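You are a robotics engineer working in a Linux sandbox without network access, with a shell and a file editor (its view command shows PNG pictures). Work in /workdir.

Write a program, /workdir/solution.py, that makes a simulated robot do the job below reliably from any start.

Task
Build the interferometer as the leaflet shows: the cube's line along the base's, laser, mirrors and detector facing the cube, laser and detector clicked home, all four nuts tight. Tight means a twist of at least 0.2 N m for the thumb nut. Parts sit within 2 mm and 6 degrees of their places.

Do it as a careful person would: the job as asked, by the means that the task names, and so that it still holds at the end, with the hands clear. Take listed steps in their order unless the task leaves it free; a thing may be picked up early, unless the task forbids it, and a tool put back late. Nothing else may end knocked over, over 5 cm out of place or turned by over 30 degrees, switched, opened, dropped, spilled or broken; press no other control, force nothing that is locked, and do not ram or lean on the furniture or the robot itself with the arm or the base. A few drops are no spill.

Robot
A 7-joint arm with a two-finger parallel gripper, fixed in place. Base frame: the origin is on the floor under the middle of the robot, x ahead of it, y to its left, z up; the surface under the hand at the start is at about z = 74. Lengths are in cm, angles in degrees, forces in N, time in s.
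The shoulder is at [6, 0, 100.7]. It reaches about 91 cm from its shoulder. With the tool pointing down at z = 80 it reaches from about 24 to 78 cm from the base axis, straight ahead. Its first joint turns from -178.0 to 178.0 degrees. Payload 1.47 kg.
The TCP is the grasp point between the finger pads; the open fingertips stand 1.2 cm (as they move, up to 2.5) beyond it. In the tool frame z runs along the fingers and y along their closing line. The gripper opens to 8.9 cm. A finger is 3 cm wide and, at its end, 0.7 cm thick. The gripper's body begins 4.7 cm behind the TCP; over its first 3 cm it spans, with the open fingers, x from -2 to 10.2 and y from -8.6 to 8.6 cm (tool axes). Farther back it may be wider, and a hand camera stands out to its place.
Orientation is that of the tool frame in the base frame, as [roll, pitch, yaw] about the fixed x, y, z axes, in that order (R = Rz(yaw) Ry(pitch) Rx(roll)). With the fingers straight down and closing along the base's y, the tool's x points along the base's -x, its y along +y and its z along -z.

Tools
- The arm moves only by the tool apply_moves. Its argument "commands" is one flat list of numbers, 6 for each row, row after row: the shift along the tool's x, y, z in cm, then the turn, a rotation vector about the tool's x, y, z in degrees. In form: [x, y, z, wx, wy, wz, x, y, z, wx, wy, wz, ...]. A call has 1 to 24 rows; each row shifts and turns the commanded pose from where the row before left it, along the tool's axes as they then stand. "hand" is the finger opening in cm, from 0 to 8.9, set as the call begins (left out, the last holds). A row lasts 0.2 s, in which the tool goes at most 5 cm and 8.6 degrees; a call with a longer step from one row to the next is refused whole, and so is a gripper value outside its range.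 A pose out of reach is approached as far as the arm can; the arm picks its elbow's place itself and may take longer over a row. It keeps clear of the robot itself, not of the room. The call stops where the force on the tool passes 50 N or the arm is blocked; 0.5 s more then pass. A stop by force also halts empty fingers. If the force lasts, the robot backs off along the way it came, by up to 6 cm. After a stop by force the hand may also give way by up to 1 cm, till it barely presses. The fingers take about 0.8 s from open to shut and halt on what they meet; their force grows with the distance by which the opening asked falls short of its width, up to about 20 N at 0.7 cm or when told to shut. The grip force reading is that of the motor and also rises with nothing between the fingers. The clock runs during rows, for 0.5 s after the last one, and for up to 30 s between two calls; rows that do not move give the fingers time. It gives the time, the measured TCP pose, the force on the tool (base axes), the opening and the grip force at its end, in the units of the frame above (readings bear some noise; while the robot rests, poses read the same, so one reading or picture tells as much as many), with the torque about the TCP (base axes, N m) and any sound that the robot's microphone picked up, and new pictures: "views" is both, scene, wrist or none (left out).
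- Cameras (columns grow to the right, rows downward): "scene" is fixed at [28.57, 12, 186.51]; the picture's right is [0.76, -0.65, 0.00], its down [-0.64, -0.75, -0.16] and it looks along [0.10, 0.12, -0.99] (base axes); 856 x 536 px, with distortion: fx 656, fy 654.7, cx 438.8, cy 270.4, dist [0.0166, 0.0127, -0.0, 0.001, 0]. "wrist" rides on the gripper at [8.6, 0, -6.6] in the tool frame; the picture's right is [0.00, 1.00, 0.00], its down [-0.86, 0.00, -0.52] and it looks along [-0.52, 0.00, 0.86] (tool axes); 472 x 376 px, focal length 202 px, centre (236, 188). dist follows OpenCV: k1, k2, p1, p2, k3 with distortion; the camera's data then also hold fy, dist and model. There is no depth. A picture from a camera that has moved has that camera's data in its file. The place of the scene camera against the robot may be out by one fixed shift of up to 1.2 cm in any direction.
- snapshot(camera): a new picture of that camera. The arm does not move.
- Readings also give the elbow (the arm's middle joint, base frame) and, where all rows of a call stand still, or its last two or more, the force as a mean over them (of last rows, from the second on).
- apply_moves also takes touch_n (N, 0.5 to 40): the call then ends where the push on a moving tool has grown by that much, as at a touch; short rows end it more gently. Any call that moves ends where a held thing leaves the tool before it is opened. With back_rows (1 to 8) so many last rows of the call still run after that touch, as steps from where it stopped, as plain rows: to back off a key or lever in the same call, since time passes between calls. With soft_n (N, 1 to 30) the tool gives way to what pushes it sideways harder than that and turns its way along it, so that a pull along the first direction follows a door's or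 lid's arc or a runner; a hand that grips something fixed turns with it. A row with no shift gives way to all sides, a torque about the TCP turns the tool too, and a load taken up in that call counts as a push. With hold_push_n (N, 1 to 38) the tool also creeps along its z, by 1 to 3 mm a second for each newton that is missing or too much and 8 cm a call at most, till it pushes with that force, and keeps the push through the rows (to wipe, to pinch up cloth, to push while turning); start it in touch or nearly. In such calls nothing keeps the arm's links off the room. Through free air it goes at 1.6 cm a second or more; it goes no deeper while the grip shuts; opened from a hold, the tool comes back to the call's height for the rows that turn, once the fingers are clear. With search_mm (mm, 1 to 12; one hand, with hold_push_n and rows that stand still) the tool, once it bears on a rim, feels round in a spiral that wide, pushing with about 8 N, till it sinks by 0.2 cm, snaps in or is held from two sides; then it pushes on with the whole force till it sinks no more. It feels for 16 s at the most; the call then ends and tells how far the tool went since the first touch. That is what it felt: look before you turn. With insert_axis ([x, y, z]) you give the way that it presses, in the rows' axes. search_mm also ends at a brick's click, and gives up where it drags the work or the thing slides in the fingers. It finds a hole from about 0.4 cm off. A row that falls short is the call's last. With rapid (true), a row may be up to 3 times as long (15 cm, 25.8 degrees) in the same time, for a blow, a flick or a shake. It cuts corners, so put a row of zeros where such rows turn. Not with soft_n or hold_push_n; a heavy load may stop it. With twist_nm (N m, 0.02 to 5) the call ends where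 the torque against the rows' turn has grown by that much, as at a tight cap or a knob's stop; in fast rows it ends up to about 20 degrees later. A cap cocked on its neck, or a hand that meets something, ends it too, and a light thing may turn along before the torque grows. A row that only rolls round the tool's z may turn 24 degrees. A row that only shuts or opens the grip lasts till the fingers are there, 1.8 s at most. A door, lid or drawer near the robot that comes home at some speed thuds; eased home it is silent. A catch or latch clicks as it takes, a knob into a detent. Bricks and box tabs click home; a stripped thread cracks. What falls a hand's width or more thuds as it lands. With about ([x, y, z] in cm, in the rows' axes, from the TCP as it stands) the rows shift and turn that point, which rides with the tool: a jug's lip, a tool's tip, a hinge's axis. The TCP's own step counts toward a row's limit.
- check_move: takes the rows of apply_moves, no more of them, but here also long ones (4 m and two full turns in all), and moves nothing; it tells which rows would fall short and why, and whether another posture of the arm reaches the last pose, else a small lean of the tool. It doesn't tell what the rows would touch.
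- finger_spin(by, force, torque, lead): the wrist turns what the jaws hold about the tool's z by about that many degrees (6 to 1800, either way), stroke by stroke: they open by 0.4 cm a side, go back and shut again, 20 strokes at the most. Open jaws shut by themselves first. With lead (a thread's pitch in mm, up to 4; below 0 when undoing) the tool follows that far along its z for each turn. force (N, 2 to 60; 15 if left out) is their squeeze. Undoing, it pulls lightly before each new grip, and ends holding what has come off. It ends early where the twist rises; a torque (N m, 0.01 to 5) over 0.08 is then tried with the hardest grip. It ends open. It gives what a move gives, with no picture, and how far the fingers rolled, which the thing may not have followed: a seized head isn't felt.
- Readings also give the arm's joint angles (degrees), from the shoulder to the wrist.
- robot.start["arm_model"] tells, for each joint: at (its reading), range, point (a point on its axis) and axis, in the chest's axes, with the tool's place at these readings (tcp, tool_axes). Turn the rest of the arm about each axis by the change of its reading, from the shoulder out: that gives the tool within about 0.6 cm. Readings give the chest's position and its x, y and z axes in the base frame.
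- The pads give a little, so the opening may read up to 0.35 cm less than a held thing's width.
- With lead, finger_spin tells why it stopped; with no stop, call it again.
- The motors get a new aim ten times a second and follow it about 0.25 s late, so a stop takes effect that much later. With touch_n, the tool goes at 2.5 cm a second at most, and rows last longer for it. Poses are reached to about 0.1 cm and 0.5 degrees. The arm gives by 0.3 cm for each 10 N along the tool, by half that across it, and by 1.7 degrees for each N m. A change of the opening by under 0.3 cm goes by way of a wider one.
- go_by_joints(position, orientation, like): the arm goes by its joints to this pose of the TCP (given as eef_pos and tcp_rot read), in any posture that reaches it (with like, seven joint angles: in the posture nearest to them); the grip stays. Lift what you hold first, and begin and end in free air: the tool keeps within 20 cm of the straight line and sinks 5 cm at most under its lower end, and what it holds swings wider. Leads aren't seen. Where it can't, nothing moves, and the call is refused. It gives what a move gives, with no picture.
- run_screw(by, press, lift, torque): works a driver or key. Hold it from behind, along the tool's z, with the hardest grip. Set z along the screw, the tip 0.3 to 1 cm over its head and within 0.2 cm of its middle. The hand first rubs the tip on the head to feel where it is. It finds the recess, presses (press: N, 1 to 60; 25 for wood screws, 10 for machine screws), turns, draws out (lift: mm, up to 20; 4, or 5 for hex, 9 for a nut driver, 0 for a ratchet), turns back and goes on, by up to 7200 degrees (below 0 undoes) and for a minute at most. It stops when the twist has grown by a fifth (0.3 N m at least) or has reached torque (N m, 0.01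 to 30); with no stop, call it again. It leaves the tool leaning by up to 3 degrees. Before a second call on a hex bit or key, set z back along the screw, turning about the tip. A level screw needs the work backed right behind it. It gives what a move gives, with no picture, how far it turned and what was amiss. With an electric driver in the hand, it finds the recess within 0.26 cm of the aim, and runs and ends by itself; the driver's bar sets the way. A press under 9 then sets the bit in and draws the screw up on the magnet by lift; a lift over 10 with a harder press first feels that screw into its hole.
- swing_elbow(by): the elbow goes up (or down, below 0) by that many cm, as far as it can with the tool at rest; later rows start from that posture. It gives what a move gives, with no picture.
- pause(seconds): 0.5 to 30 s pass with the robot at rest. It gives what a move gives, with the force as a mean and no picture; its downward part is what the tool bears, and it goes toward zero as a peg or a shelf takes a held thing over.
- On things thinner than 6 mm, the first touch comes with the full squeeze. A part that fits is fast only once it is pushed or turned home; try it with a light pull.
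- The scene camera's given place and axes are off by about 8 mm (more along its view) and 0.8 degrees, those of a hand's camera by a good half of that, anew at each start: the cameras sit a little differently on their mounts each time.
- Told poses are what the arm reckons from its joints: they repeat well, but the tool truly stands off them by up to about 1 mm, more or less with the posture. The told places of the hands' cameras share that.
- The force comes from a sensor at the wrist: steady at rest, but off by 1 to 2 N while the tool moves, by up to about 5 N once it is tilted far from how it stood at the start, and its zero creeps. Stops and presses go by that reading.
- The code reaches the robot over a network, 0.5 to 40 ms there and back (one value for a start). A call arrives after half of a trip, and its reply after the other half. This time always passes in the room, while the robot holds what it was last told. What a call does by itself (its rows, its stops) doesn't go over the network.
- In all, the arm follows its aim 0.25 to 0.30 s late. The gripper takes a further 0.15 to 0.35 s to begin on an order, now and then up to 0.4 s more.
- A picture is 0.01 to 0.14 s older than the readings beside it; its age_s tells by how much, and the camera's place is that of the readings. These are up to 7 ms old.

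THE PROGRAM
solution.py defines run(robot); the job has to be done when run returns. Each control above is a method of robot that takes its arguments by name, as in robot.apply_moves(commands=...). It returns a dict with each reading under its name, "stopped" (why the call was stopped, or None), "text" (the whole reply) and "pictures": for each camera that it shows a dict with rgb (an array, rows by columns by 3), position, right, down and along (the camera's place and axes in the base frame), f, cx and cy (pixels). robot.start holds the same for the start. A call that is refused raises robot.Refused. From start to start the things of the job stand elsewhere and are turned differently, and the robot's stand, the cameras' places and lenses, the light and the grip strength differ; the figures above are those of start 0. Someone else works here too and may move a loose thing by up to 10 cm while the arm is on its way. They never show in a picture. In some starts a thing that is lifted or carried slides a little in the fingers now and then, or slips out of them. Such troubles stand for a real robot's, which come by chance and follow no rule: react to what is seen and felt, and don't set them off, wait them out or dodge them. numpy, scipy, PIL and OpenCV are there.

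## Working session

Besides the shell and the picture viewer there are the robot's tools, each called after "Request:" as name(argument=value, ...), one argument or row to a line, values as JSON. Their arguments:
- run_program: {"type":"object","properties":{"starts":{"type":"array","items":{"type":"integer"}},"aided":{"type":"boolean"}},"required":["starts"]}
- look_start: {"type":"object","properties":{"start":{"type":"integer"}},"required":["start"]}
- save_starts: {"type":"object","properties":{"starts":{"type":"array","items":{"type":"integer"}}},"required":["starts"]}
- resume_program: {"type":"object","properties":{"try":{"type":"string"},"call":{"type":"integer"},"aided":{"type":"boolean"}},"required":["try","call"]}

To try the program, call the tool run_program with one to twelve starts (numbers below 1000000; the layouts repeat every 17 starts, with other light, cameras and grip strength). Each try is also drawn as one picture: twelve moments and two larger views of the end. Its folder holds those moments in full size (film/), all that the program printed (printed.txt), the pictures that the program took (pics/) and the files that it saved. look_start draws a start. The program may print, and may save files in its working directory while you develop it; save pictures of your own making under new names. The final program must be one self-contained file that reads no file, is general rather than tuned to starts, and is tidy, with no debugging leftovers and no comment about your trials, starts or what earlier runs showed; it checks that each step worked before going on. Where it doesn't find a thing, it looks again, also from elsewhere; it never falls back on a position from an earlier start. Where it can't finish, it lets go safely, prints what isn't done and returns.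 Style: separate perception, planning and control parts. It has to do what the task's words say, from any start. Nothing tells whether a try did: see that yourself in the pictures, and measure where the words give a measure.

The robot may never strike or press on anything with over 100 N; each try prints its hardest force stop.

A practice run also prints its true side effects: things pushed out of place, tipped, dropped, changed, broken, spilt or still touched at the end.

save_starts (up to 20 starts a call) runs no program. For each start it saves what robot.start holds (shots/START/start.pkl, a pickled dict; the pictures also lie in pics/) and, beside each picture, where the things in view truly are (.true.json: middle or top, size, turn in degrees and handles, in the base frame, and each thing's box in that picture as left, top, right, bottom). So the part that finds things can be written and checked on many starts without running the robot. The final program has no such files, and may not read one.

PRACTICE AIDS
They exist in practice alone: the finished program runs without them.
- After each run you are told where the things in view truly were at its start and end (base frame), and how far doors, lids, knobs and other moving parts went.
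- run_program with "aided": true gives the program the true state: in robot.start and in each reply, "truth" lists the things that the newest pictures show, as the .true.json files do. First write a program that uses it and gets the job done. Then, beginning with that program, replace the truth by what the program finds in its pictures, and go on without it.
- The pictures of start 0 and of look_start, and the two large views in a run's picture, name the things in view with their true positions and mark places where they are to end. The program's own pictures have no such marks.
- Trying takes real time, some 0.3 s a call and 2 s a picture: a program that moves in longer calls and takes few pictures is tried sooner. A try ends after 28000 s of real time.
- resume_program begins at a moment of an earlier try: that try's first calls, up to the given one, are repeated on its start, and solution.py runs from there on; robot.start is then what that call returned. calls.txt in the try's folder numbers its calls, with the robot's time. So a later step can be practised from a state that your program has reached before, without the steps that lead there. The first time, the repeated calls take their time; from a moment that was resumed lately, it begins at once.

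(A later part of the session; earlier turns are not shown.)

```bash
cd /workdir && cat src/00_head.py src/10_shapes.py src/12_kit.py
```

```text
"""Builds the table-top interferometer as its leaflet shows.

Lengths are in cm, angles in degrees, forces in N. The file has five parts: geometry, the shapes of
the kit, perception (wrist camera), planning (kinematics, clearances, grasps) and control (arm
motions and the assembly steps).
"""
import itertools
import math
from dataclasses import dataclass, field, replace
from functools import cache, cached_property

import cv2
import numpy as np
from scipy.optimize import least_squares
from scipy.spatial.transform import Rotation


# ======================================================================================
# Geometry
# ======================================================================================

EX, EY, EZ = np.eye(3)


class Trouble(Exception):
    """A step did not work out; the caller may look again and retry."""


class Lost(Exception):
    """The job cannot be finished."""


def unit(v):
    v = np.asarray(v, float)
    return v / np.maximum(np.linalg.norm(v, axis=-1, keepdims=True), 1e-12)


def turn(axis, degrees):
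    """Rotation matrix, or a stack of them for an array of angles."""
    return Rotation.from_rotvec(np.multiply.outer(np.radians(degrees), unit(axis))).as_matrix()


def angle_between(a, b):
    return math.degrees(math.acos(np.clip(unit(a) @ unit(b), -1, 1)))


def bearing(v):
    return math.degrees(math.atan2(v[1], v[0]))


def wrap(degrees, period=360):
    return (degrees + period / 2) % period - period / 2


def swing(a, b):
    """The least rotation that takes direction a to direction b."""
    axis = np.cross(a, b)
    if np.linalg.norm(axis) < 1e-9:
        axis = np.cross(a, EX if abs(unit(a)[0]) < 0.9 else EY)
    return turn(axis, angle_between(a, b))


class Pose:
    """A rigid transform."""

    def __init__(self, p=(0, 0, 0), R=np.eye(3)):
        self.p, self.R = np.array(p, float), np.array(R, float)

    def __matmul__(self, other):
        return Pose(self.p + self.R @ other.p, self.R @ other.R)

    def __call__(self, points):
        return np.asarray(points, float) @ self.R.T + self.p

    def inv(self):
        return Pose(-self.R.T @ self.p, self.R.T)

    def local(self, points):
        return (np.asarray(points, float) - self.p) @ self.R

    def shifted(self, shift):
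        return Pose(self.p + shift, self.R)

    def raised(self, height):
        return self.shifted(EZ * height)

    def nudged(self, twist):
        """Shifted by twist[:3] and turned about its own origin by twist[3:] (radians), outer axes."""
        return Pose(self.p + twist[:3], Rotation.from_rotvec(twist[3:]).as_matrix() @ self.R)

    def gap(self, other):
        """Distance and angle to another pose."""
        cosine = (np.trace(self.R.T @ other.R) - 1) / 2
        return float(np.linalg.norm(self.p - other.p)), math.degrees(math.acos(np.clip(cosine, -1, 1)))

    @property
    def yaw(self):
        return bearing(self.R[:, 0])

    @property
    def tilt(self):
        return angle_between(self.R[:, 2], EZ)


def level(p, yaw=0.0):
    return Pose(p, turn(EZ, yaw))


def hand_down(heading, lean=0.0):
    """Tool axes with the fingers down, the camera on the side 'heading', leaning towards it."""
    return turn(EZ, heading) @ turn(EY, lean) @ np.diag([1.0, -1.0, -1.0])


# ======================================================================================
# The kit: shapes, colours and places
# ======================================================================================

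# For each material: how far its hue strays, then the colours that it runs through on upright faces
# and on faces that are turned up to the light (white-balanced, the bench top at mid brightness).
MATERIALS = {
    "bench": (0.022, [(33, 44, 42), (49, 66, 65)], [(69, 92, 91), (85, 115, 113), (118, 150, 150)]),
    "floor": (0.018, [(17, 18, 17), (90, 91, 90)], [(120, 121, 120), (205, 207, 206)]),
    "board": (0.02, [(65, 65, 57), (139, 137, 128)], [(150, 148, 139), (177, 176, 165), (220, 220, 208)]),
    "pink": (0.025, [(62, 48, 47), (100, 80, 81)], [(110, 88, 90), (138, 112, 115), (165, 137, 139)]),
    "paper": (0.03, [(45, 46, 42), (101, 100, 94), (165, 164, 154)], [(101, 100, 94), (175, 174, 163)]),
    "steel": (0.025, [(23, 23, 22), (134, 134, 130)], [(60, 61, 60), (160, 160, 159), (250, 250, 250)]),
    "grey": (0.025, [(50, 57, 56), (75, 83, 82), (112, 119, 118)], [(125, 127, 126), (215, 215, 215)]),
    "white": (0.025, [(65, 72, 70), (135, 138, 135)], [(150, 152, 150), (235, 235, 232)]),
    "black": (0.045, [(6, 10, 9), (18, 24, 23), (34, 41, 38)], [(24, 27, 26), (72, 74, 72)]),
    "ink": (0.14, [(14, 14, 8), (40, 34, 18)], [(35, 32, 15), (75, 70, 45)]),
    "purple": (0.07, [(18, 18, 40), (30, 27, 59), (48, 38, 84)], [(64, 45, 96), (99, 73, 142), (165, 120, 225)]),
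    "blue": (0.07, [(9, 22, 40), (15, 35, 57), (26, 50, 82)], [(34, 56, 94), (56, 88, 143), (90, 138, 215)]),
    "red": (0.1, [(28, 10, 8), (48, 16, 13), (75, 25, 20)], [(105, 30, 24), (155, 50, 44), (225, 80, 70)]),
    "yellow": (0.1, [(42, 48, 10), (60, 66, 20), (90, 88, 26)], [(125, 108, 24), (190, 166, 45), (240, 222, 85)]),
    "brass": (0.1, [(36, 39, 18), (52, 54, 25), (80, 74, 34)], [(105, 84, 37), (149, 122, 58), (238, 208, 115)]),
    "orange": (0.09, [(55, 38, 20), (100, 62, 30)], [(150, 88, 38), (185, 110, 50), (215, 140, 80)]),
    "green": (0.06, [(12, 28, 19), (23, 47, 32), (32, 58, 40)], [(42, 76, 52), (66, 100, 75), (85, 125, 95)]),
    "pane": (0.06, [(28, 48, 50), (45, 72, 75), (95, 115, 115)], [(60, 80, 82), (140, 145, 145), (245, 245, 245)]),
    "glass": (0.045, [(26, 46, 48), (42, 69, 72), (75, 98, 100)], [(50, 80, 84), (105, 140, 145)]),
    "stroke": (0.03, [(25, 27, 26), (60, 62, 60)], [(45, 45, 43), (135, 135, 132)]),
    "silver": (0.04, [(60, 80, 80), (95, 115, 115)], [(95, 97, 95), (250, 252, 255)]),
    "ruby": (0.12, [(22, 6, 5), (35, 16, 15), (55, 30, 28)], [(35, 14, 13), (70, 22, 20), (230, 90, 80)]),
    "pins": (0.12, [(22, 36, 21), (60, 66, 40)], [(60, 85, 50), (150, 140, 70)]),
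    "any": None,
}
MATERIAL = {name: k for k, name in enumerate(MATERIALS)}
SURROUNDINGS = ("bench", "floor", "board", "pink", "paper", "steel")
# Upright faces are lit by what a part stands on: the bench, the foam board or the pink tray.
BOUNCES = [(0.6, (1, 1, 1)), (0.12, (1.45, 1.3, 1.22)), (0.12, (2, 1.6, 1.4)), (0.1, (1.18, 0.98, 0.99)), (0.06, (1.42, 0.9, 1))]


@dataclass
class Solid:
    """A box, or an upright cylinder if round; for clearances and for what hides what."""
    pose: Pose
    half: np.ndarray
    material: str = "any"
    round: bool = False

    def placed(self, pose):
        return Solid(pose @ self.pose, self.half, self.material, self.round)

    @property
    def corners(self):
        return self.pose(self.half * np.array(list(itertools.product((-1, 1), repeat=3))))

    def distance(self, points):
        """Signed distance of points from the surface."""
        over = np.abs(self.pose.local(points))
        if self.round:
            over = np.stack([np.hypot(over[..., 0], over[..., 1]), over[..., 2]], -1) - self.half[1:]
        else:
            over -= self.half
        return np.linalg.norm(np.maximum(over, 0), axis=-1) + np.minimum(over.max(-1), 0)

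    def entry(self, origin, rays):
        """How far along each ray the solid begins; infinite for a miss."""
        o, d = self.pose.local(origin), rays @ self.pose.R + 1e-9
        a, b = (-self.half - o) / d, (self.half - o) / d
        near, far = np.minimum(a, b), np.maximum(a, b)
        if self.round:
            dd, od = (d[..., :2] ** 2).sum(-1), d[..., :2] @ o[:2]
            root = np.sqrt(np.maximum(od ** 2 - dd * (o[:2] @ o[:2] - self.half[0] ** 2), 0))
            near[..., 0], far[..., 0] = (-od - root) / dd, (-od + root) / dd
        near, far = near.max(-1), far.min(-1)
        return np.where((near < far) & (near > 0), near, np.inf)


def block(low, high, material="any"):
    low, high = np.array(low, float), np.array(high, float)
    return Solid(Pose((low + high) / 2), np.abs(high - low) / 2, material)


def midpoints(length, step):
    n = max(1, round(length / step))
    return ((np.arange(n) + 0.5) / n - 0.5) * length


class Shape:
    """A thing's solids, its surface as coloured sample points, and its edges as sample points."""

    def __init__(self, name, step=0.16, edge_step=0.2):
        self.name, self.step, self.edge_step = name, step, edge_step
        self.solids = []
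        self.points, self.normals = np.zeros((0, 3)), np.zeros((0, 3))
        self.areas, self.materials = np.zeros(0), np.zeros(0, int)
        self.edges = np.zeros((0, 4, 3))        # point, tangent and the normals on either side
        self.smooth = np.zeros(0, bool)         # edges that show only as an outline

    def add_surface(self, points, normals, area, material):
        self.points = np.vstack([self.points, points])
        self.normals = np.vstack([self.normals, np.broadcast_to(normals, points.shape)])
        self.areas = np.r_[self.areas, np.full(len(points), area / len(points))]
        self.materials = np.r_[self.materials, np.full(len(points), MATERIAL[material])]

    def add_edge(self, points, tangents, left, right, smooth=False):
        self.edges = np.vstack([self.edges, np.stack(np.broadcast_arrays(points, tangents, left, right), 1)])
        self.smooth = np.r_[self.smooth, np.full(len(points), smooth)]

    def line(self, a, b, left, right, smooth=False):
        a, b = np.array(a, float), np.array(b, float)
        along = midpoints(np.linalg.norm(b - a) - self.edge_step / 2, self.edge_step)
        self.add_edge((a + b) / 2 + np.outer(along, unit(b - a)), unit(b - a), left, right, smooth)

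    def outline(self, corners, sense, foot=False):
        """The top (or foot) edges of upright faces round a level polygon, looking out (1) or in (-1)."""
        for a, b in zip(corners, np.roll(corners, -1, axis=0)):
            out = sense * unit((a + b) / 2 - corners.mean(0))
            self.line(a, b, out if foot else EZ, out, smooth=not foot)
        return self

    def box(self, size, material, centre=(0, 0, 0), edges=True):
        half, centre, axes = np.array(size) / 2, np.array(centre, float), np.eye(3)
        self.solids.append(Solid(Pose(centre), half, material))
        for k, side in itertools.product(range(3), (-1, 1)):
            i, j = (k + 1) % 3, (k + 2) % 3
            a, b = np.meshgrid(midpoints(size[i], self.step), midpoints(size[j], self.step))
            middle = centre + side * half[k] * axes[k]
            self.add_surface(middle + np.outer(a, axes[i]) + np.outer(b, axes[j]), side * axes[k],
                             size[i] * size[j], material)
            for other in (-1, 1) if edges else ():
                at = middle + other * half[i] * axes[i]
                self.line(at - half[j] * axes[j], at + half[j] * axes[j], side * axes[k], other * axes[i])
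        return self

    def cylinder(self, radius, height, material, centre=(0, 0, 0), axis=EZ, edges=True):
        frame = Pose(centre, swing(EZ, axis))
        self.solids.append(Solid(frame, np.array([radius, radius, height / 2]), material, True))
        step = min(self.step, radius / 2)
        spokes = turn(axis, midpoints(360, math.degrees(step / radius))) @ frame.R[:, 0]
        for z in midpoints(height, step):
            self.add_surface(frame.p + z * axis + radius * spokes, spokes,
                             2 * math.pi * radius * height / len(midpoints(height, step)), material)
        disc = np.array([(x, y, 0) for x in midpoints(2 * radius, step) for y in midpoints(2 * radius, step)
                         if math.hypot(x, y) < radius])
        for side in (-1, 1):
            self.add_surface(frame(disc + side * height / 2 * EZ), side * axis, math.pi * radius ** 2, material)
            if edges:
                self.add_edge(frame.p + side * height / 2 * axis + radius * spokes, np.cross(axis, spokes),
                              side * axis, spokes)
        for spoke in turn(axis, np.arange(0, 360, 10)) @ frame.R[:, 0] if edges else ():
            at = frame.p + radius * spoke
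            self.line(at - height / 2 * axis, at + height / 2 * axis,
                      turn(axis, 5) @ spoke, turn(axis, -5) @ spoke, smooth=True)
        return self

    def paint(self, normal, point, inside, material):
        on_face = (self.normals @ normal > 0.99) & (np.abs((self.points - point) @ normal) < 0.02)
        self.materials[on_face & inside] = MATERIAL[material]

    def patch(self, normal, corners, material, edges=True):
        """A convex mark on a flat face."""
        corners = np.array(corners, float)
        inside = np.ones(len(self.points), bool)
        for a, b in zip(corners, np.roll(corners, 1, axis=0)):
            across = np.cross(normal, b - a)
            inside &= (self.points - a) @ across * ((corners.mean(0) - a) @ across) >= 0
            if edges and min(solid.distance((a + b) / 2 - 0.2 * normal) for solid in self.solids) < -0.1:
                self.line(a, b, normal, normal)
        self.paint(normal, corners[0], inside, material)
        return self

    def spot(self, normal, centre, radius, material, edges=True):
        """A round mark on a flat face."""
        self.paint(normal, centre, np.linalg.norm(self.points - centre, axis=1) < radius, material)
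        if edges:
            count = max(8, round(2 * math.pi * radius / self.edge_step))
            spokes = turn(normal, np.arange(count) * 360 / count) @ swing(EZ, normal)[:, 0]
            self.add_edge(centre + radius * spokes, np.cross(normal, spokes), normal, normal)
        return self

    @property
    def half(self):
        return self.solids[0].half


def flat(x0, x1, y0, y1, z):
    return np.array([(x0, y0, z), (x1, y0, z), (x1, y1, z), (x0, y1, z)], float)


@dataclass(eq=False)
class Kind:
    """One sort of thing: its shape, the sides that it can have uppermost, and its symmetries."""
    shape: Shape
    ups: tuple = (EZ,)
    period: float = 360         # it looks the same after this turn about its own z; 0 if round
    reversible: bool = False    # it looks the same upside down
    tells: tuple = ()           # the materials that give it away
    faint: float = 7.0          # the least change of colour that counts as one of its edges
    footing: int = None         # how many of its solids it rests on, if not all
    handles: tuple = (0,)       # the solids that it may be held by
    bite: float = 1.4           # how far down the fingers best reach round it

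    @property
    def name(self):
        return self.shape.name

    @property
    def half(self):
        return self.shape.half

    @property
    def radius(self):
        return float(np.linalg.norm(self.half[:2])) if self.period else float(self.half[0])

    def rest_height(self, R):
        """Height of the origin over the surface that the thing lies on with axes R."""
        depths = []
        for solid in self.shape.solids[:self.footing]:
            up = (R @ solid.pose.R)[2]
            across = math.hypot(up[0], up[1]) * solid.half[0] if solid.round else np.abs(up[:2]) @ solid.half[:2]
            depths.append(across + abs(up[2]) * solid.half[2] - R[2] @ solid.pose.p)
        return max(depths)


def slide(name, colour, window, pane="any"):
    shape = Shape(name).box((0.8, 2.4, 2.8), colour).spot(EZ, (0, 0, 1.4), 0.13, "any")
    shape.spot(-EZ, (0, 0, -1.4), 0.13, "any", edges=False)
    for side in (EX, -EX):
        shape.spot(side, 0.4 * side + 0.25 * EZ, window, "pane")
        if pane != "any":
            shape.spot(side, 0.4 * side + 0.25 * EZ, window - 0.17, pane, edges=False)
    return Kind(shape, (EZ, -EZ, EX, EY), 180, tells=(colour,))


def cube():
    shape = Shape("cube", 0.12).box((2, 2, 2.2), "glass").patch(EZ, flat(-1, 1, -1, 1, 1.1), "white", edges=False)
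    shape.patch(EZ, flat(-1.25, 1.25, -0.16, 0.16, 1.1) @ turn(EZ, -45), "any", edges=False)
    shape.patch(EZ, flat(-1.2, 1.2, -0.08, 0.08, 1.1) @ turn(EZ, -45), "stroke")
    return Kind(shape, (EZ, -EZ, EX, EY), 180, tells=("white",))


def mirror():
    shape = Shape("mirror").box((1.4, 2.6, 2.8), "black").patch(EZ, flat(0.35, 0.7, -1.3, 1.3, 1.4), "white")
    shape.spot(EX, (0.7, 0, 0.25), 1.05, "silver")
    for y, z in ((0.8, 0.75), (-0.8, -0.55)):
        shape.cylinder(0.28, 0.4, "brass", (-0.9, y, z), EX, edges=False)
        shape.spot(-EX, (-0.7, y, z), 0.35, "any", edges=False)
    return Kind(shape, (EZ, -EZ, EX, -EX, EY, -EY), tells=("black",))


def detector():
    shape = Shape("detector").box((0.8, 2.6, 2.8), "green").patch(EZ, flat(0.08, 0.4, -1.3, 1.3, 1.4), "white")
    shape.box((0.2, 1.0, 1.0), "black", (0.5, 0, 0.25), edges=False).spot(EX, (0.6, 0, 0.25), 0.35, "any", edges=False)
    shape.spot(EX, (0.4, 0, 0.25), 0.6, "any", edges=False)
    for side in (EX, -EX):
        pins = [0.4 * side + (0, y, z) for y, z in ((-1.1, -1.4), (1.1, -1.4), (1.1, -0.8), (-1.1, -0.8))]
        shape.patch(side, pins, "pins", edges=False)
    return Kind(shape, (EZ, -EZ, EX, -EX, EY, -EY), tells=("green",))


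def laser():
    shape = Shape("laser").box((2.8, 2, 2.6), "brass").patch(EZ, flat(-1.2, 1.2, -0.82, 0.82, 1.3), "yellow", edges=False)
    shape.patch(EZ, [(-0.8, -0.55, 1.3), (0.95, 0, 1.3), (-0.8, 0.55, 1.3)], "ink")
    shape.spot(EX, (1.4, 0, 0.35), 0.48, "ink").spot(EX, (1.4, 0, 0.35), 0.27, "red", edges=False)
    return Kind(shape, (EZ, -EZ, EX, -EX, EY, -EY), tells=("brass",))


def cartridge():
    shape = Shape("cartridge").cylinder(1.1, 2.6, "grey").spot(EZ, (0, 0, 1.3), 0.85, "orange")
    return Kind(shape, (EZ, -EZ, EX), 0, tells=("grey", "orange"))


def sleeve():
    shape = Shape("sleeve").cylinder(0.8, 3.6, "grey")
    for side in (EZ, -EZ):
        shape.spot(side, side * 1.8, 0.36, "any")
    return Kind(shape, (EZ, EX), 0, True, ("grey",))


def nut():
    """A knurled disc, the frame in its middle, on a narrower boss."""
    shape = Shape("nut").cylinder(1.25, 0.9, "brass").spot(EZ, (0, 0, 0.45), 0.275, "any")
    shape.cylinder(0.65, 0.45, "brass", (0, 0, -0.675)).spot(-EZ, (0, 0, -0.9), 0.275, "any")
    return Kind(shape, (EZ, -EZ, EX), 0, tells=("brass",))


def wall():
    shape = Shape("wall", 0.6, 0.6)
    for side in (-1, 1):
        shape.box((19.2, 0.4, 3.6), "black", (0, side * 7.7, 0), edges=False)
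        shape.box((0.4, 15.0, 3.6), "black", (side * 9.4, 0, 0), edges=False)
    for (x, y), sense in (((9.6, 7.9), 1), ((9.2, 7.5), -1)):
        shape.outline(flat(-x, x, -y, y, 1.8), sense).outline(flat(-x, x, -y, y, -1.8), sense, foot=True)
    return Kind(shape, period=180, reversible=True, handles=(0, 1, 2, 3), bite=2.2)


def lid():
    top = LID_THICKNESS / 2
    shape = Shape("lid", 0.3, 0.4).box((24, 17, LID_THICKNESS), "any", edges=False)
    shape.solids[0].material = "pane"
    corners = np.array(flat(-12, 12, -8.5, 8.5, top))
    for a, b in zip(corners, np.roll(corners, -1, axis=0)):
        shape.line(a, b, EZ, EZ)
    shape.patch(EZ, flat(-8.05, -2.97, -6.33, -4.67, top), "yellow")
    shape.cylinder(KNOB_RADIUS, KNOB_HEIGHT, "black", (0, 0, top + KNOB_HEIGHT / 2))
    shape.solids.append(block((-8.2, -6.5, 0), (-2.8, -4.5, top + 0.01), "yellow"))
    return Kind(shape, tells=("black",), handles=(1,), faint=4.0, bite=1.7)


def board():
    shape = Shape("board", 0.8, 0.8).box((24.8, 12, 0.8), "board")
    shape.solids += [block((x - 1.4, y - 1.8, 0.4), (x + 1.4, y + 1.8, 0.8), "board")
                     for x in np.arange(-2, 3) * 4.96 for y in (-3, 3)]
    return Kind(shape, period=180)


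def tray():
    shape = Shape("tray", 0.8, 0.8).box((23.7, 12.7, 0.4), "pink", edges=False)
    corners = flat(-11.85, 11.85, -6.35, 6.35, 0.65)
    shape.outline(corners, 1)
    for a, b in zip(corners, np.roll(corners, -1, axis=0)):
        shape.solids.append(block(a, (b - 0.4 * np.sign(a + b)) * (1, 1, 0), "pink"))
    return Kind(shape, period=180)


def leaflet():
    """A wedge-shaped stand; the frame lies in the middle of its face's lower edge."""
    shape = Shape("leaflet", 1.0, 1.0)
    up = turn(EX, LEAFLET_SLOPE)
    strip = np.array([(x, y, 0) for x in midpoints(42, 1.0) for y in np.arange(0.4, 4, 0.8)])
    shape.add_surface(strip @ up.T, up[:, 2], 42 * 4, "paper")
    shape.add_surface(-strip, EZ, -42 * 4, "paper")     # paper in front of the edge speaks against a pose
    shape.line((-21, 0, 0), (21, 0, 0), up[:, 2], up[:, 2])
    for x in (-21, 21):
        shape.line((x, 0, 0), up @ (x, 12, 0), up[:, 2], up[:, 2])
    shape.solids = [block((-21, 0, 0), (21, 16, 0.2), "paper"), Solid(Pose(up @ (0, 15, -8), up), np.array([21, 15, 8]), "paper")]
    return Kind(shape, footing=1)


def base():
    shape = Shape("base", 0.5, 0.25).box((24, 17, 1.4), "steel", (0, 0, -1.1), edges=False)
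    shape.box((18.2, 14.8, 0.4), "steel", (0, 0, -0.2), edges=False).outline(flat(-12, 12, -8.5, 8.5, -0.48), 1)
    for kind, seat in SOCKETS:
        floor = level(seat.p * (1, 1, 0), seat.yaw)
        shape.solids.append(Solid(floor.raised(RIM / 2), np.r_[kind.half[:2] + 0.35, RIM / 2], "steel", not kind.period))
        for grow, sense, z in ((0.35, 1, RIM - 0.06), (0.35, 1, 0), (0.04, -1, RIM - 0.06)) if kind.period else ():
            x, y = kind.half[:2] + grow
            shape.outline(floor(flat(-x, x, -y, y, z)), sense, foot=not z)
    for stud in STUDS:
        shape.cylinder(0.27, STUD_TOP - PLATE_TOP, "any", stud + (STUD_TOP + PLATE_TOP) / 2 * EZ)
    for dot in DOTS:
        shape.spot(EZ, dot, DOT_RADIUS, "any")
    return Kind(shape, faint=5.0)


# The base's frame lies in the middle of its deck, with x from the laser to the cube.
DECK_HEIGHT, PLATE_TOP, STUD_TOP, RIM = 1.8, -0.4, 4.8, 0.5
LID_THICKNESS, KNOB_RADIUS, KNOB_HEIGHT, LEAFLET_SLOPE = 0.5, 1.2, 2.2, 58.6
NUT_PITCH, NUT_TORQUE = 0.8, 0.3        # mm; N m, half as much again as counts as tight
STUDS = np.array(flat(-10.85, 10.85, -7.34, 7.34, 0))
DOTS = np.array([(-7.042, -2.18, 0), (-3.912, -2.18, 0), (-1.369, -2.18, 0),
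                 (5.03, 3.016, 0), (5.03, -3.211, 0), (5.03, -5.838, 0)])
DOT_RADIUS = 0.42
DOT_COLOURS = [(180, 153, 82), (115, 82, 158), (65, 102, 172), (198, 171, 52), (178, 56, 51), (60, 140, 72)]

CUBE, MIRROR, DETECTOR, LASER, CARTRIDGE = cube(), mirror(), detector(), laser(), cartridge()
LENS, APERTURE = slide("lens", "blue", 0.93), slide("aperture", "purple", 0.3)
FILTER, WAVE_PLATE = slide("filter", "red", 0.97, "ruby"), slide("wave plate", "yellow", 0.8)
SLEEVE, NUT = sleeve(), nut()
WALL, LID, BOARD, TRAY, LEAFLET = wall(), lid(), board(), tray(), leaflet()

# The leaflet's steps in their order; a part's x is the way that it faces.
SOCKETS = [(kind, level((x, y, kind.half[2]), yaw)) for kind, x, y, yaw in (
    (CUBE, 2.6, 0, 0), (MIRROR, 7.4, 0, 180), (MIRROR, 2.6, 5.8, -90), (DETECTOR, 2.6, -6, 90), (LASER, -7.2, 0, 0),
    (LENS, -1.4, 0, 0), (APERTURE, -4, 0, 0), (CARTRIDGE, -5.5, 4.7, 0), (FILTER, 2.6, -3.3, 90),
    (WAVE_PLATE, 2.6, 3.1, 90))]
STEPS = (SOCKETS + [(SLEEVE, level(stud + (PLATE_TOP + 1.8) * EZ)) for stud in STUDS]
         + [(WALL, level((0, 0, PLATE_TOP + 1.8))), (LID, level((0, 0, PLATE_TOP + 3.6 + LID_THICKNESS / 2)))]
         + [(NUT, level(stud + (PLATE_TOP + 4.5 + LID_THICKNESS) * EZ)) for stud in STUDS[[0, 2, 1, 3]]])
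# How high over its seat a part first meets the base, where that is not at a socket's rim.
ENTRY_HEIGHTS = {SLEEVE: STUD_TOP - PLATE_TOP, WALL: -PLATE_TOP, LID: STUD_TOP - PLATE_TOP - 3.6,
                 NUT: STUD_TOP - PLATE_TOP - 3.6 - LID_THICKNESS}
BASE = base()
SMALL_KINDS = list(dict.fromkeys(kind for kind, _ in STEPS if kind not in (WALL, LID)))


def finger_reach(width):
    """How far the fingertips stand beyond the TCP; they swing on links as they close."""
    return math.sqrt(5.5 ** 2 - (width / 2 - 0.9) ** 2) - 3.0


def hand_solids(width, shut=None):
    """The gripper in the tool's frame; given 'shut', all that it sweeps as it closes to that width."""
    inner = (width if shut is None else shut) / 2
    tip, y = max(finger_reach(width), finger_reach(2 * inner)), width / 2
    fingers = [((1.5, inner, tip - 3.9), (-1.5, y + 0.7, tip)), ((0.9, y, tip - 4.2), (-0.9, y + 1.3, tip - 1.25)),
               ((1.6, y, tip - 5.5), (-1.6, y + 1.9, tip - 3.9)), ((1.6, y - 0.5, -8), (-1.6, y + 4.2, tip - 5.2))]
    return ([block(np.multiply(a, (1, side, 1)), np.multiply(b, (1, side, 1))) for a, b in fingers for side in (1, -1)]
            + [block((-2, -5, -8), (2, 5, -4.6)), block((-4.5, -5.5, -29), (4.5, 5.5, -8))])


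def fingertip_shadows(width):
    """Thin plates just beyond the outer part of each fingertip."""
    tip, y = finger_reach(width), width / 2
    return [block((-1.2, side * (y + 0.3), tip), (1.2, side * (y + 0.6), tip + 0.1)) for side in (1, -1)]


CAMERA_POD = block((2, -3, -14), (10.8, 3, -4.5))
CAMERA_SEAT = np.array([8.6, 0, -6.6])
WIDE_OPEN = 8.8
NOMINAL_TABLE = 74.0
BLANKET = 4.2       # no small loose part stands much higher than this over the bench
```

```bash
cd /workdir && cat src/20_view.py src/22_fit.py
```

```text
# ======================================================================================
# Perception
# ======================================================================================

def log_colour(rgb):
    """Brightness and hue (three numbers that sum to zero) on a log scale."""
    logs = np.log(np.asarray(rgb, np.float32) + 20)
    brightness = logs.mean(-1, keepdims=True)
    return brightness[..., 0], logs - brightness


def likelihood_table(levels=64):
    """Log-likelihood of every colour (axes red, green, blue, flattened) for each material, in the
    shade and in the light."""
    scale = (np.arange(levels) + 0.5) * 256 / levels
    brightness, hue = log_colour(np.stack(np.meshgrid(scale, scale, scale, indexing="ij"), -1).reshape(-1, 3))
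    grain = 1.8 / np.exp(brightness)

    def density(stray, colours):
        ramp, tints = log_colour(colours)
        spread = np.hypot(stray, grain)
        off_hue = sum((hue[:, k] - np.interp(brightness, ramp, tints[:, k])) ** 2 for k in range(3)) / spread ** 2
        beyond = (brightness - np.clip(brightness, ramp[0], ramp[-1])) / 0.13
        return 0.27 / spread ** 2 / (ramp[-1] - ramp[0] + 0.3) * (1 + off_hue / 5) ** -3.5 * np.exp(-beyond ** 2 / 2)

    table = np.zeros((len(MATERIALS), 2, levels ** 3), np.float32)
    for k, (name, entry) in enumerate(MATERIALS.items()):
        if entry:
            stray, side, top = entry
            bounces = [(1, (1, 1, 1))] if name in SURROUNDINGS else BOUNCES
            shade = sum(share * density(stray, np.multiply(side, gain)) for share, gain in bounces)
            light = density(stray, top)
            table[k] = np.log([shade + 0.08 * light + 0.05, light + 0.08 * shade + 0.05])
    return table


LIKELIHOOD = likelihood_table()
ANY_LIGHT = LIKELIHOOD.max(1) - 0.3


@dataclass
class Optics:
    """What the robot learns about its wrist camera: its true seat and its colour cast."""
    correction: Pose = field(default_factory=Pose)
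    balance: np.ndarray = field(default_factory=lambda: np.ones(3))


class View:
    """One picture of the wrist camera, with the tool's pose and opening at that moment."""

    def __init__(self, picture, tool, width, optics):
        self.rgb = np.ascontiguousarray(picture["rgb"])
        axes = np.array([picture["right"], picture["down"], picture["along"]], float).T
        self.told = Pose(picture["position"], Rotation.from_matrix(axes).as_matrix())
        self.f, self.centre = picture["f"], np.array([picture["cx"], picture["cy"]], float)
        self.tool, self.width, self.optics = tool, width, optics
        self.size = self.rgb.shape[1::-1]

    @property
    def camera(self):
        return self.told @ self.optics.correction

    @cached_property
    def tone(self):
        """The picture without its colour cast, exposed so that the bench top has a set brightness."""
        rgb = self.rgb * self.optics.balance.astype(np.float32)
        red, green, blue = rgb[::4, ::4].reshape(-1, 3).T + 1
        bench = (green > 1.2 * red) & (green < 1.6 * red) & (np.abs(blue / green - 1) < 0.08) & (green > 45)
        return rgb * float(np.clip(115 / np.median(green[bench]), 0.75, 1.35) if bench.mean() > 0.05 else 1)

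    @cached_property
    def codes(self):
        """Each pixel's column in the likelihood table."""
        levels = np.clip(self.tone / 4, 0, 63).astype(np.int32)
        return (levels[..., 0] * 64 + levels[..., 1]) * 64 + levels[..., 2]

    def project(self, points, camera=None):
        local = (camera or self.camera).local(points)
        return self.centre + self.f * local[..., :2] / np.maximum(local[..., 2:], 0.5)

    def rays(self):
        """Every pixel's ray, of unit depth."""
        u, v = np.meshgrid(*[(np.arange(n) - c) / self.f for n, c in zip(self.size, self.centre)])
        return np.dstack([u, v, np.ones_like(u)]) @ self.camera.R.T

    def sample(self, image, points, outside=0):
        uv = self.project(points).astype(np.float32)
        return cv2.remap(image, uv[..., 0], uv[..., 1], cv2.INTER_LINEAR, borderValue=outside)

    def cast(self, solids):
        """Depth and material, pixel by pixel, of the nearest of the solids."""
        camera, rays = self.camera, self.rays()
        depth, material = np.full(rays.shape[:2], np.inf), np.full(rays.shape[:2], MATERIAL["any"])
        for solid in solids:
            corners = solid.corners
            if camera.local(corners)[:, 2].max() < 0.5:
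                continue
            pixels = self.project(corners)
            (u0, v0), (u1, v1) = np.clip([pixels.min(0), pixels.max(0) + 2], 0, self.size).astype(int)
            if u1 > u0 and v1 > v0:
                entry, window = solid.entry(camera.p, rays[v0:v1, u0:u1]), np.s_[v0:v1, u0:u1]
                material[window][entry < depth[window]] = MATERIAL[solid.material]
                depth[window] = np.minimum(depth[window], entry)
        return depth, material

    @cached_property
    def hand_depth(self):
        depth = self.cast([solid.placed(self.tool) for solid in hand_solids(self.width)[:-1]])[0]
        return cv2.erode(np.minimum(depth, 999).astype(np.float32), np.ones((3, 3)))


@dataclass(eq=False)
class Thing:
    kind: Kind
    pose: Pose
    built_in: bool = False
    weight: float = 0.0         # how strongly the pictures speak for it

    @property
    def solids(self):
        return [solid.placed(self.pose) for solid in self.kind.shape.solids]


class World:
    """What is known of the bench and the things on it."""

    def __init__(self, base_pose):
        self.base = Thing(BASE, base_pose)
        self.things = [self.base]
        self.leads = []             # further guesses at where small things lie
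        self.bumps = []             # solids where the fingers met something unseen
        self.table = base_pose.p[2] - DECK_HEIGHT
        self.outline = base_pose(flat(-75, 75, -35, 55, 0))[:, :2]

    def loose(self, kind):
        return [thing for thing in self.things if thing.kind is kind and not thing.built_in]

    def forget(self, thing):
        self.things = [other for other in self.things if other is not thing]
        self.leads = [other for other in self.leads if other is not thing]

    def ranked(self, kind, goal):
        """Where to look for a thing of that kind: strays on the base, then sure things near the goal, then leads."""
        surest = max((thing.weight for thing in self.loose(kind)), default=0)
        things = sorted(self.loose(kind), key=lambda thing: (not self.on_base(thing.pose.p), -min(thing.weight, surest / 2),
                                                             np.linalg.norm(thing.pose.p - goal)))
        return things + sorted((lead for lead in self.leads if lead.kind is kind), key=lambda lead: -lead.weight)

    def wanted(self, kind):
        """How many of a kind are not built in yet."""
        return sum(other is kind for other, _ in STEPS) - sum(t.kind is kind and t.built_in for t in self.things)

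    def inset(self, points):
        """How far points lie inside the bench top's outline."""
        sides = unit(np.roll(self.outline, -1, axis=0) - self.outline)
        inward = sides[:, ::-1] * (-1, 1)
        return (np.asarray(points)[..., :2] @ inward.T - (self.outline * inward).sum(1)).min(-1)

    def open_to(self, points, margin):
        """Whether points lie that far inside the bench top's outline, and not behind the leaflet."""
        inside = self.inset(points) > margin
        for stand in self.loose(LEAFLET):
            x, y, _ = np.moveaxis(stand.pose.local(points), -1, 0)
            inside &= (np.abs(x) > 30 + margin) | (y < -margin - 1.5)
        return inside

    def support(self, points, without=None):
        """Height of what a small thing at these points would rest on."""
        points = np.asarray(points, float)
        height = np.full(points.shape[:-1], self.table)
        for thing in self.things:
            if thing.kind in (BOARD, TRAY, LID, BASE) and thing is not without:
                for solid in thing.solids[:2 if thing.kind is BASE else 1]:
                    over = np.all(np.abs(solid.pose.local(points)[..., :2]) < solid.half[:2], axis=-1)
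                    height = np.where(over, np.maximum(height, solid.pose.p[2] + solid.half[2]), height)
        return height

    def move_base(self, pose):
        change = level(pose.p, pose.yaw) @ self.base.pose.inv()
        for thing in self.things:
            if thing.built_in:
                thing.pose = change @ thing.pose
        self.base.pose = level(pose.p, pose.yaw)

    def on_base(self, point):
        return bool(np.all(np.abs(self.base.pose.local(point)[:2]) < BASE.half[:2] + 0.5))


class Sight:
    """A view set against what the world already explains; evidence of 100 is a clear yes."""

    def __init__(self, view, world, without=()):
        self.view, self.camera = view, view.camera
        depth, material = view.cast([s for thing in world.things if thing not in without for s in thing.solids])
        rays = view.rays()[::2, ::2]
        ground = self.camera.p + rays * ((world.table - self.camera.p[2]) / np.minimum(rays[..., 2:], -1e-3))
        bench = cv2.resize((world.inset(ground) > 0.2).astype(np.uint8), view.size) > 0
        material = np.where(np.isinf(depth), np.where(bench, MATERIAL["bench"], MATERIAL["floor"]), material)
        self.depth = np.minimum(depth, view.hand_depth).astype(np.float32)
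        background = ANY_LIGHT[MATERIAL["bench"]][view.codes] - 1
        for k in np.unique(material):
            near = cv2.dilate((material == k).astype(np.uint8), np.ones((5, 5))) > 0
            background[near] = np.maximum(background[near], ANY_LIGHT[k][view.codes[near]])
        self.background, self.planes = background, {}
        self.depth[[0, -1]] = self.depth[:, [0, -1]] = 0

    def evidence(self, material):
        """Two pictures, for shade and for light, of how much better the material fits than the background."""
        if material not in self.planes:
            planes = np.clip((LIKELIHOOD[material][:, self.view.codes] - self.background) * 20, -100, 120).astype(np.int8)
            planes[:, self.view.hand_depth < 99] = 0
            planes[0] *= material != MATERIAL["silver"]
            self.planes[material] = planes
        return self.planes[material]

    def stacked(self, materials):
        if materials not in self.planes:
            self.planes[materials] = np.stack([self.evidence(material) for material in materials]).ravel()
        return self.planes[materials]

    def worth(self, point):
        """How much this sight shows of a small thing at the point; 0 if it is hidden."""
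        u, v = np.round(self.view.project(point)).astype(int)
        depth = self.camera.local(point)[2]
        if not (8 <= u < self.view.size[0] - 8 and 8 <= v < self.view.size[1] - 8 and depth > 3):
            return 0.0
        return float(np.mean(self.depth[v - 8:v + 9:4, u - 8:u + 9:4] > depth - 1.5)) / np.sum((point - self.camera.p) ** 2)


def colour_scores(shape, places, turns, sights, count=None):
    """For a batch of poses: the pixels that speak for the shape less those against it, and all its pixels."""
    chosen = np.flatnonzero(shape.materials != MATERIAL["any"])
    share = 1.0
    if count and count < len(chosen):
        share = len(chosen) / count
        chosen = np.random.default_rng(0).choice(chosen, count, replace=False)
    points, normals = shape.points[chosen].astype(np.float32), shape.normals[chosen].astype(np.float32)
    offsets, areas = (points * normals).sum(1), (shape.areas[chosen] * share).astype(np.float32)
    materials, which = np.unique(shape.materials[chosen], return_inverse=True)
    scores, seen = np.zeros(len(places)), np.zeros(len(places))
    for start, sight in itertools.product(range(0, len(places), 400), sights):
        view, part = sight.view, slice(start, start + 400)
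        if sight is sights[0]:
            rows = 2 * which + (turns[part, 2] @ normals.T > 0.55)
        (width, height), (cx, cy) = view.size, view.centre.astype(np.float32) + 0.5
        R = (sight.camera.R.T @ turns[part]).astype(np.float32)
        p = sight.camera.local(places[part]).astype(np.float32)
        x, y, z = [R[:, k] @ points.T + p[:, k:k + 1] for k in range(3)]
        scale = np.float32(view.f) / np.maximum(z, 1)
        pixel = (np.clip(y * scale + cy, 0, height - 1).astype(np.int32) * width
                 + np.clip(x * scale + cx, 0, width - 1).astype(np.int32))
        facing = np.maximum(-np.einsum("nij,ni->nj", R, p) @ normals.T - offsets, 0)
        weight = facing * areas * scale * scale * scale * (sight.depth.ravel()[pixel] > np.maximum(z - 0.6, 1))
        scores[part] += (weight * sight.stacked(tuple(materials))[pixel + rows * (width * height)]).sum(1) / view.f
        seen[part] += weight @ (areas > 0) / view.f
    return scores / 100, seen


def climb(shape, pose, sights, spread, rounds=8, count=500, axes=np.eye(3)):
    """Improves the pose's colour score by trying ever smaller random changes (three shifts, three turns)."""
    random, spread = np.random.default_rng(1), np.r_[spread[:3], np.radians(spread[3:])]
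    for _ in range(rounds):
        twists = random.normal(size=(24, 6)) * spread @ np.kron(np.eye(2), axes).T
        twists = np.vstack([twists, -twists, np.zeros(6)])
        turns = Rotation.from_rotvec(twists[:, 3:]).as_matrix() @ pose.R
        scores = colour_scores(shape, pose.p + twists[:, :3], turns, sights, count)[0]
        best = np.argsort(-scores)[:6]
        weights = np.array([6, 4, 3, 2, 1, 1]) * (scores[best] >= scores[-1])
        pose, spread = pose.nudged(weights @ twists[best] / weights.sum()), spread * 0.8
    return pose


@dataclass
class Match:
    """A pose found for a kind of thing, its colour score, and that score per pixel."""
    kind: Kind
    pose: Pose
    score: float
    quality: float
    edges: float = 0.0

    @property
    def merit(self):
        """The score, with found edges and the usual way up counting for it."""
        return self.score * (0.5 + self.edges) * (1.06 if self.pose.tilt < 30 else 1)


def rate(kind, pose, sights):
    scores, seen = colour_scores(kind.shape, pose.p[None], pose.R[None], sights)
    return Match(kind, pose, scores[0], scores[0] / (seen[0] + 10))


def resting_turns(kind, step, ups):
    """The ways in which a kind can lie on a level surface, in steps of yaw."""
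    turns = []
    for up in ups:
        span = (kind.period or step) if abs(up[2]) > 0.99 else 360
        turns += list(turn(EZ, np.arange(0, span, step)) @ swing(up, EZ))
    return np.array(turns)


def grid_around(point, radius, step):
    steps = np.arange(-round(radius / step), round(radius / step) + 1) * step
    return np.array([(point[0] + x, point[1] + y, 0) for x in steps for y in steps if math.hypot(x, y) <= radius + 1e-6])


def search(kind, spots, sights, cell, yaw_step, keep, count, ups=None):
    """The best resting poses of a kind over the spots (points of the surface that it lies on)."""
    turns = resting_turns(kind, yaw_step, ups or kind.ups)
    places = (spots[None] + np.array([kind.rest_height(R) for R in turns])[:, None, None] * EZ).reshape(-1, 3)
    turns = np.repeat(turns, len(spots), axis=0)
    scores, matches = colour_scores(kind.shape, places, turns, sights, count)[0], []
    while len(matches) < keep and np.isfinite(scores).any():
        best = scores.argmax()
        pose = climb(kind.shape, Pose(places[best], turns[best]), sights, np.array([cell, cell, 0, 0, 0, yaw_step]) * 0.6)
        matches.append(rate(kind, pose, sights))
        if kind.period:
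            twins = turns[best] @ turn(EZ, np.arange(0, 360, kind.period))
            alike = np.einsum("nij,kij->nk", turns, twins).max(1) > 1 + 2 * math.cos(math.radians(2.5 * yaw_step))
        else:
            along = turns[:, :, 2] @ turns[best][:, 2]
            alike = (np.abs(along) if kind.reversible else along) > math.cos(math.radians(2.5 * yaw_step))
        scores[alike & (np.linalg.norm(places - places[best], axis=1) < 4 * cell)] = -np.inf
    return sorted(matches, key=lambda match: -match.merit)


def best_sights(sights, point, count):
    ranked = sorted(((sight.worth(point), k) for k, sight in enumerate(sights)), reverse=True)
    return [sights[k] for worth, k in ranked[:count] if worth > 0]


def search_near(kind, point, sights, world, radius=1.0, keep=3):
    spots = grid_around(point, radius, 0.5)
    spots[:, 2] = world.table if kind is LID else world.support(spots)
    return search(kind, spots, sights, 0.5, 6 if kind is LID else 20, keep, 120)


def bench_grid(world, cell, centre=np.zeros(3), radius=np.inf):
    """Points of the bench top round a centre, as a grid along the base's axes."""
    corners = world.base.pose.local(np.c_[world.outline, np.zeros(len(world.outline))])
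    middle = world.base.pose.local(centre)
    low, high = np.maximum(corners.min(0) - 2, middle - radius), np.minimum(corners.max(0) + 2, middle + radius)
    x, y = np.meshgrid(*[np.arange(low[k], max(high[k], low[k] + 2), cell) for k in (0, 1)])
    return world.base.pose(np.dstack([x, y, np.full(x.shape, -DECK_HEIGHT)]))


def blobs(material, sights, world, centre, radius, least=0.08):
    """Places where unexplained pixels of a material gather, the strongest first."""
    grid = bench_grid(world, 0.4, centre, radius + 3)
    grid[..., 2] = world.support(grid)
    best = np.zeros(grid.shape[:2], np.float32)
    for height in (0.8, 2.2):
        total, weight = np.zeros_like(best), np.zeros_like(best)
        for sight in sights:
            points = grid + height * EZ
            free = sight.view.sample(sight.depth, points) > sight.camera.local(points)[..., 2] - 1
            near = free / (np.sum((points - sight.camera.p) ** 2, axis=2) / 900) ** 2
            total += near * sight.view.sample(sight.evidence(MATERIAL[material]).max(0).clip(0).astype(np.float32), points)
            weight += near
        mean = total / (weight + 0.1) / 100
        best = np.maximum(best, cv2.GaussianBlur(mean, (0, 0), 1.3) - cv2.GaussianBlur(mean, (0, 0), 6))
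    peaks = (best >= cv2.dilate(best, np.ones((7, 7)))) & (best > least) & world.open_to(grid, -1.5)
    peaks &= np.linalg.norm((grid - centre)[..., :2], axis=2) < radius
    return grid[peaks][np.argsort(-best[peaks])]


def match_edges(view, shape, pose, reach, depth=None):
    """For the shape's visible edge points: the points, the picture's normals, the offsets along them
    to the strongest change of colour nearby, and how strong that is."""
    camera = view.camera
    edges = shape.edges @ pose.R.T
    points = edges[:, 0] + pose.p
    facing = np.einsum("nkj,nj->nk", edges[:, 2:], unit(camera.p - points))
    shown = np.where(shape.smooth, facing[:, 0] * facing[:, 1] < 0, facing.max(1) > 0.12)
    pixels = view.project(points)
    shown &= np.all((pixels > reach + 2) & (pixels < np.array(view.size) - reach - 3), axis=1)
    if depth is not None:
        u, v = np.round(pixels[shown]).astype(int).T
        shown[shown] = depth[v, u] > camera.local(points[shown])[:, 2] - 0.3
    points, pixels = points[shown], pixels[shown]
    if not len(points):
        return points, pixels, np.zeros(0), np.zeros(0)
    along = unit(view.project(points + 0.05 * edges[shown, 1]) - pixels)
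    across = along[:, ::-1] * [1, -1]
    steps = np.arange(-reach - 1, reach + 1.01, 0.5)
    profile = 0
    for aside in (-1, 0, 1):
        uv = ((pixels + aside * along)[:, None] + steps[:, None] * across[:, None]).astype(np.float32)
        profile = profile + cv2.remap(view.tone, uv[..., 0], uv[..., 1], cv2.INTER_CUBIC) / 3
    change = np.linalg.norm(profile[:, 2:] - profile[:, :-2], axis=2)
    before, here, after, steps = change[:, :-2], change[:, 1:-1], change[:, 2:], steps[2:-2]
    peaks = here * (here >= before) * (here >= after) * np.exp(-(steps / reach) ** 2)
    pick = np.arange(len(points)), peaks.argmax(1)
    bend = np.minimum(before[pick] - 2 * here[pick] + after[pick], -1e-6)
    offsets = steps[pick[1]] + np.clip(0.25 * (before[pick] - after[pick]) / bend, -0.25, 0.25)
    return points, across, offsets, here[pick] * (peaks[pick] > 0)


def fit_edges(shape, pose, sights, slack, axes=np.eye(3), reaches=(3, 2.5, 2, 1.5, 1.5), faint=7.0):
    """Moves the pose till the shape's edges lie on those of the pictures.

    sights are (view, depth of what may hide the shape); slack is how far the pose may stray, three
    shifts and three turns along the given axes. Returns the pose and the share of edges found.
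    """
    frame = np.kron(np.eye(2), axes)
    stiffness = frame @ np.diag(1 / np.r_[slack[:3], np.radians(slack[3:])] ** 2) @ frame.T
    strayed, support = np.zeros(6), 0.0
    for reach in reaches:
        rows, offsets, strengths = [], [], []
        for view, depth in sights:
            points, across, offset, strength = match_edges(view, shape, pose, reach, depth)
            camera = view.camera
            local = camera.local(points)
            slope = np.c_[across, -(across * local[:, :2]).sum(1) / local[:, 2]] * view.f / local[:, 2:] @ camera.R.T
            rows.append(np.c_[slope, np.cross(points - pose.p, slope)])
            offsets.append(offset)
            strengths.append(strength)
        J, offsets, strengths = np.vstack(rows), np.concatenate(offsets), np.concatenate(strengths)
        if len(J) < 8:
            return pose, 0.0
        trust = np.clip((strengths / faint - 0.5) / 1.5, 0, 1)
        step = np.zeros(6)
        for scale in (1, 0.5, 0.3, 0.25):
            weight = trust / (1 + ((offsets - J @ step) / (scale * reach)) ** 2)
            step = np.linalg.solve(J.T * weight @ J + stiffness, J.T * weight @ offsets - stiffness @ strayed)
        pose, strayed = pose.nudged(step), strayed + step
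        support = float(np.mean(trust * np.exp(-((offsets - J @ step) / 0.7) ** 2)))
    return pose, support
```

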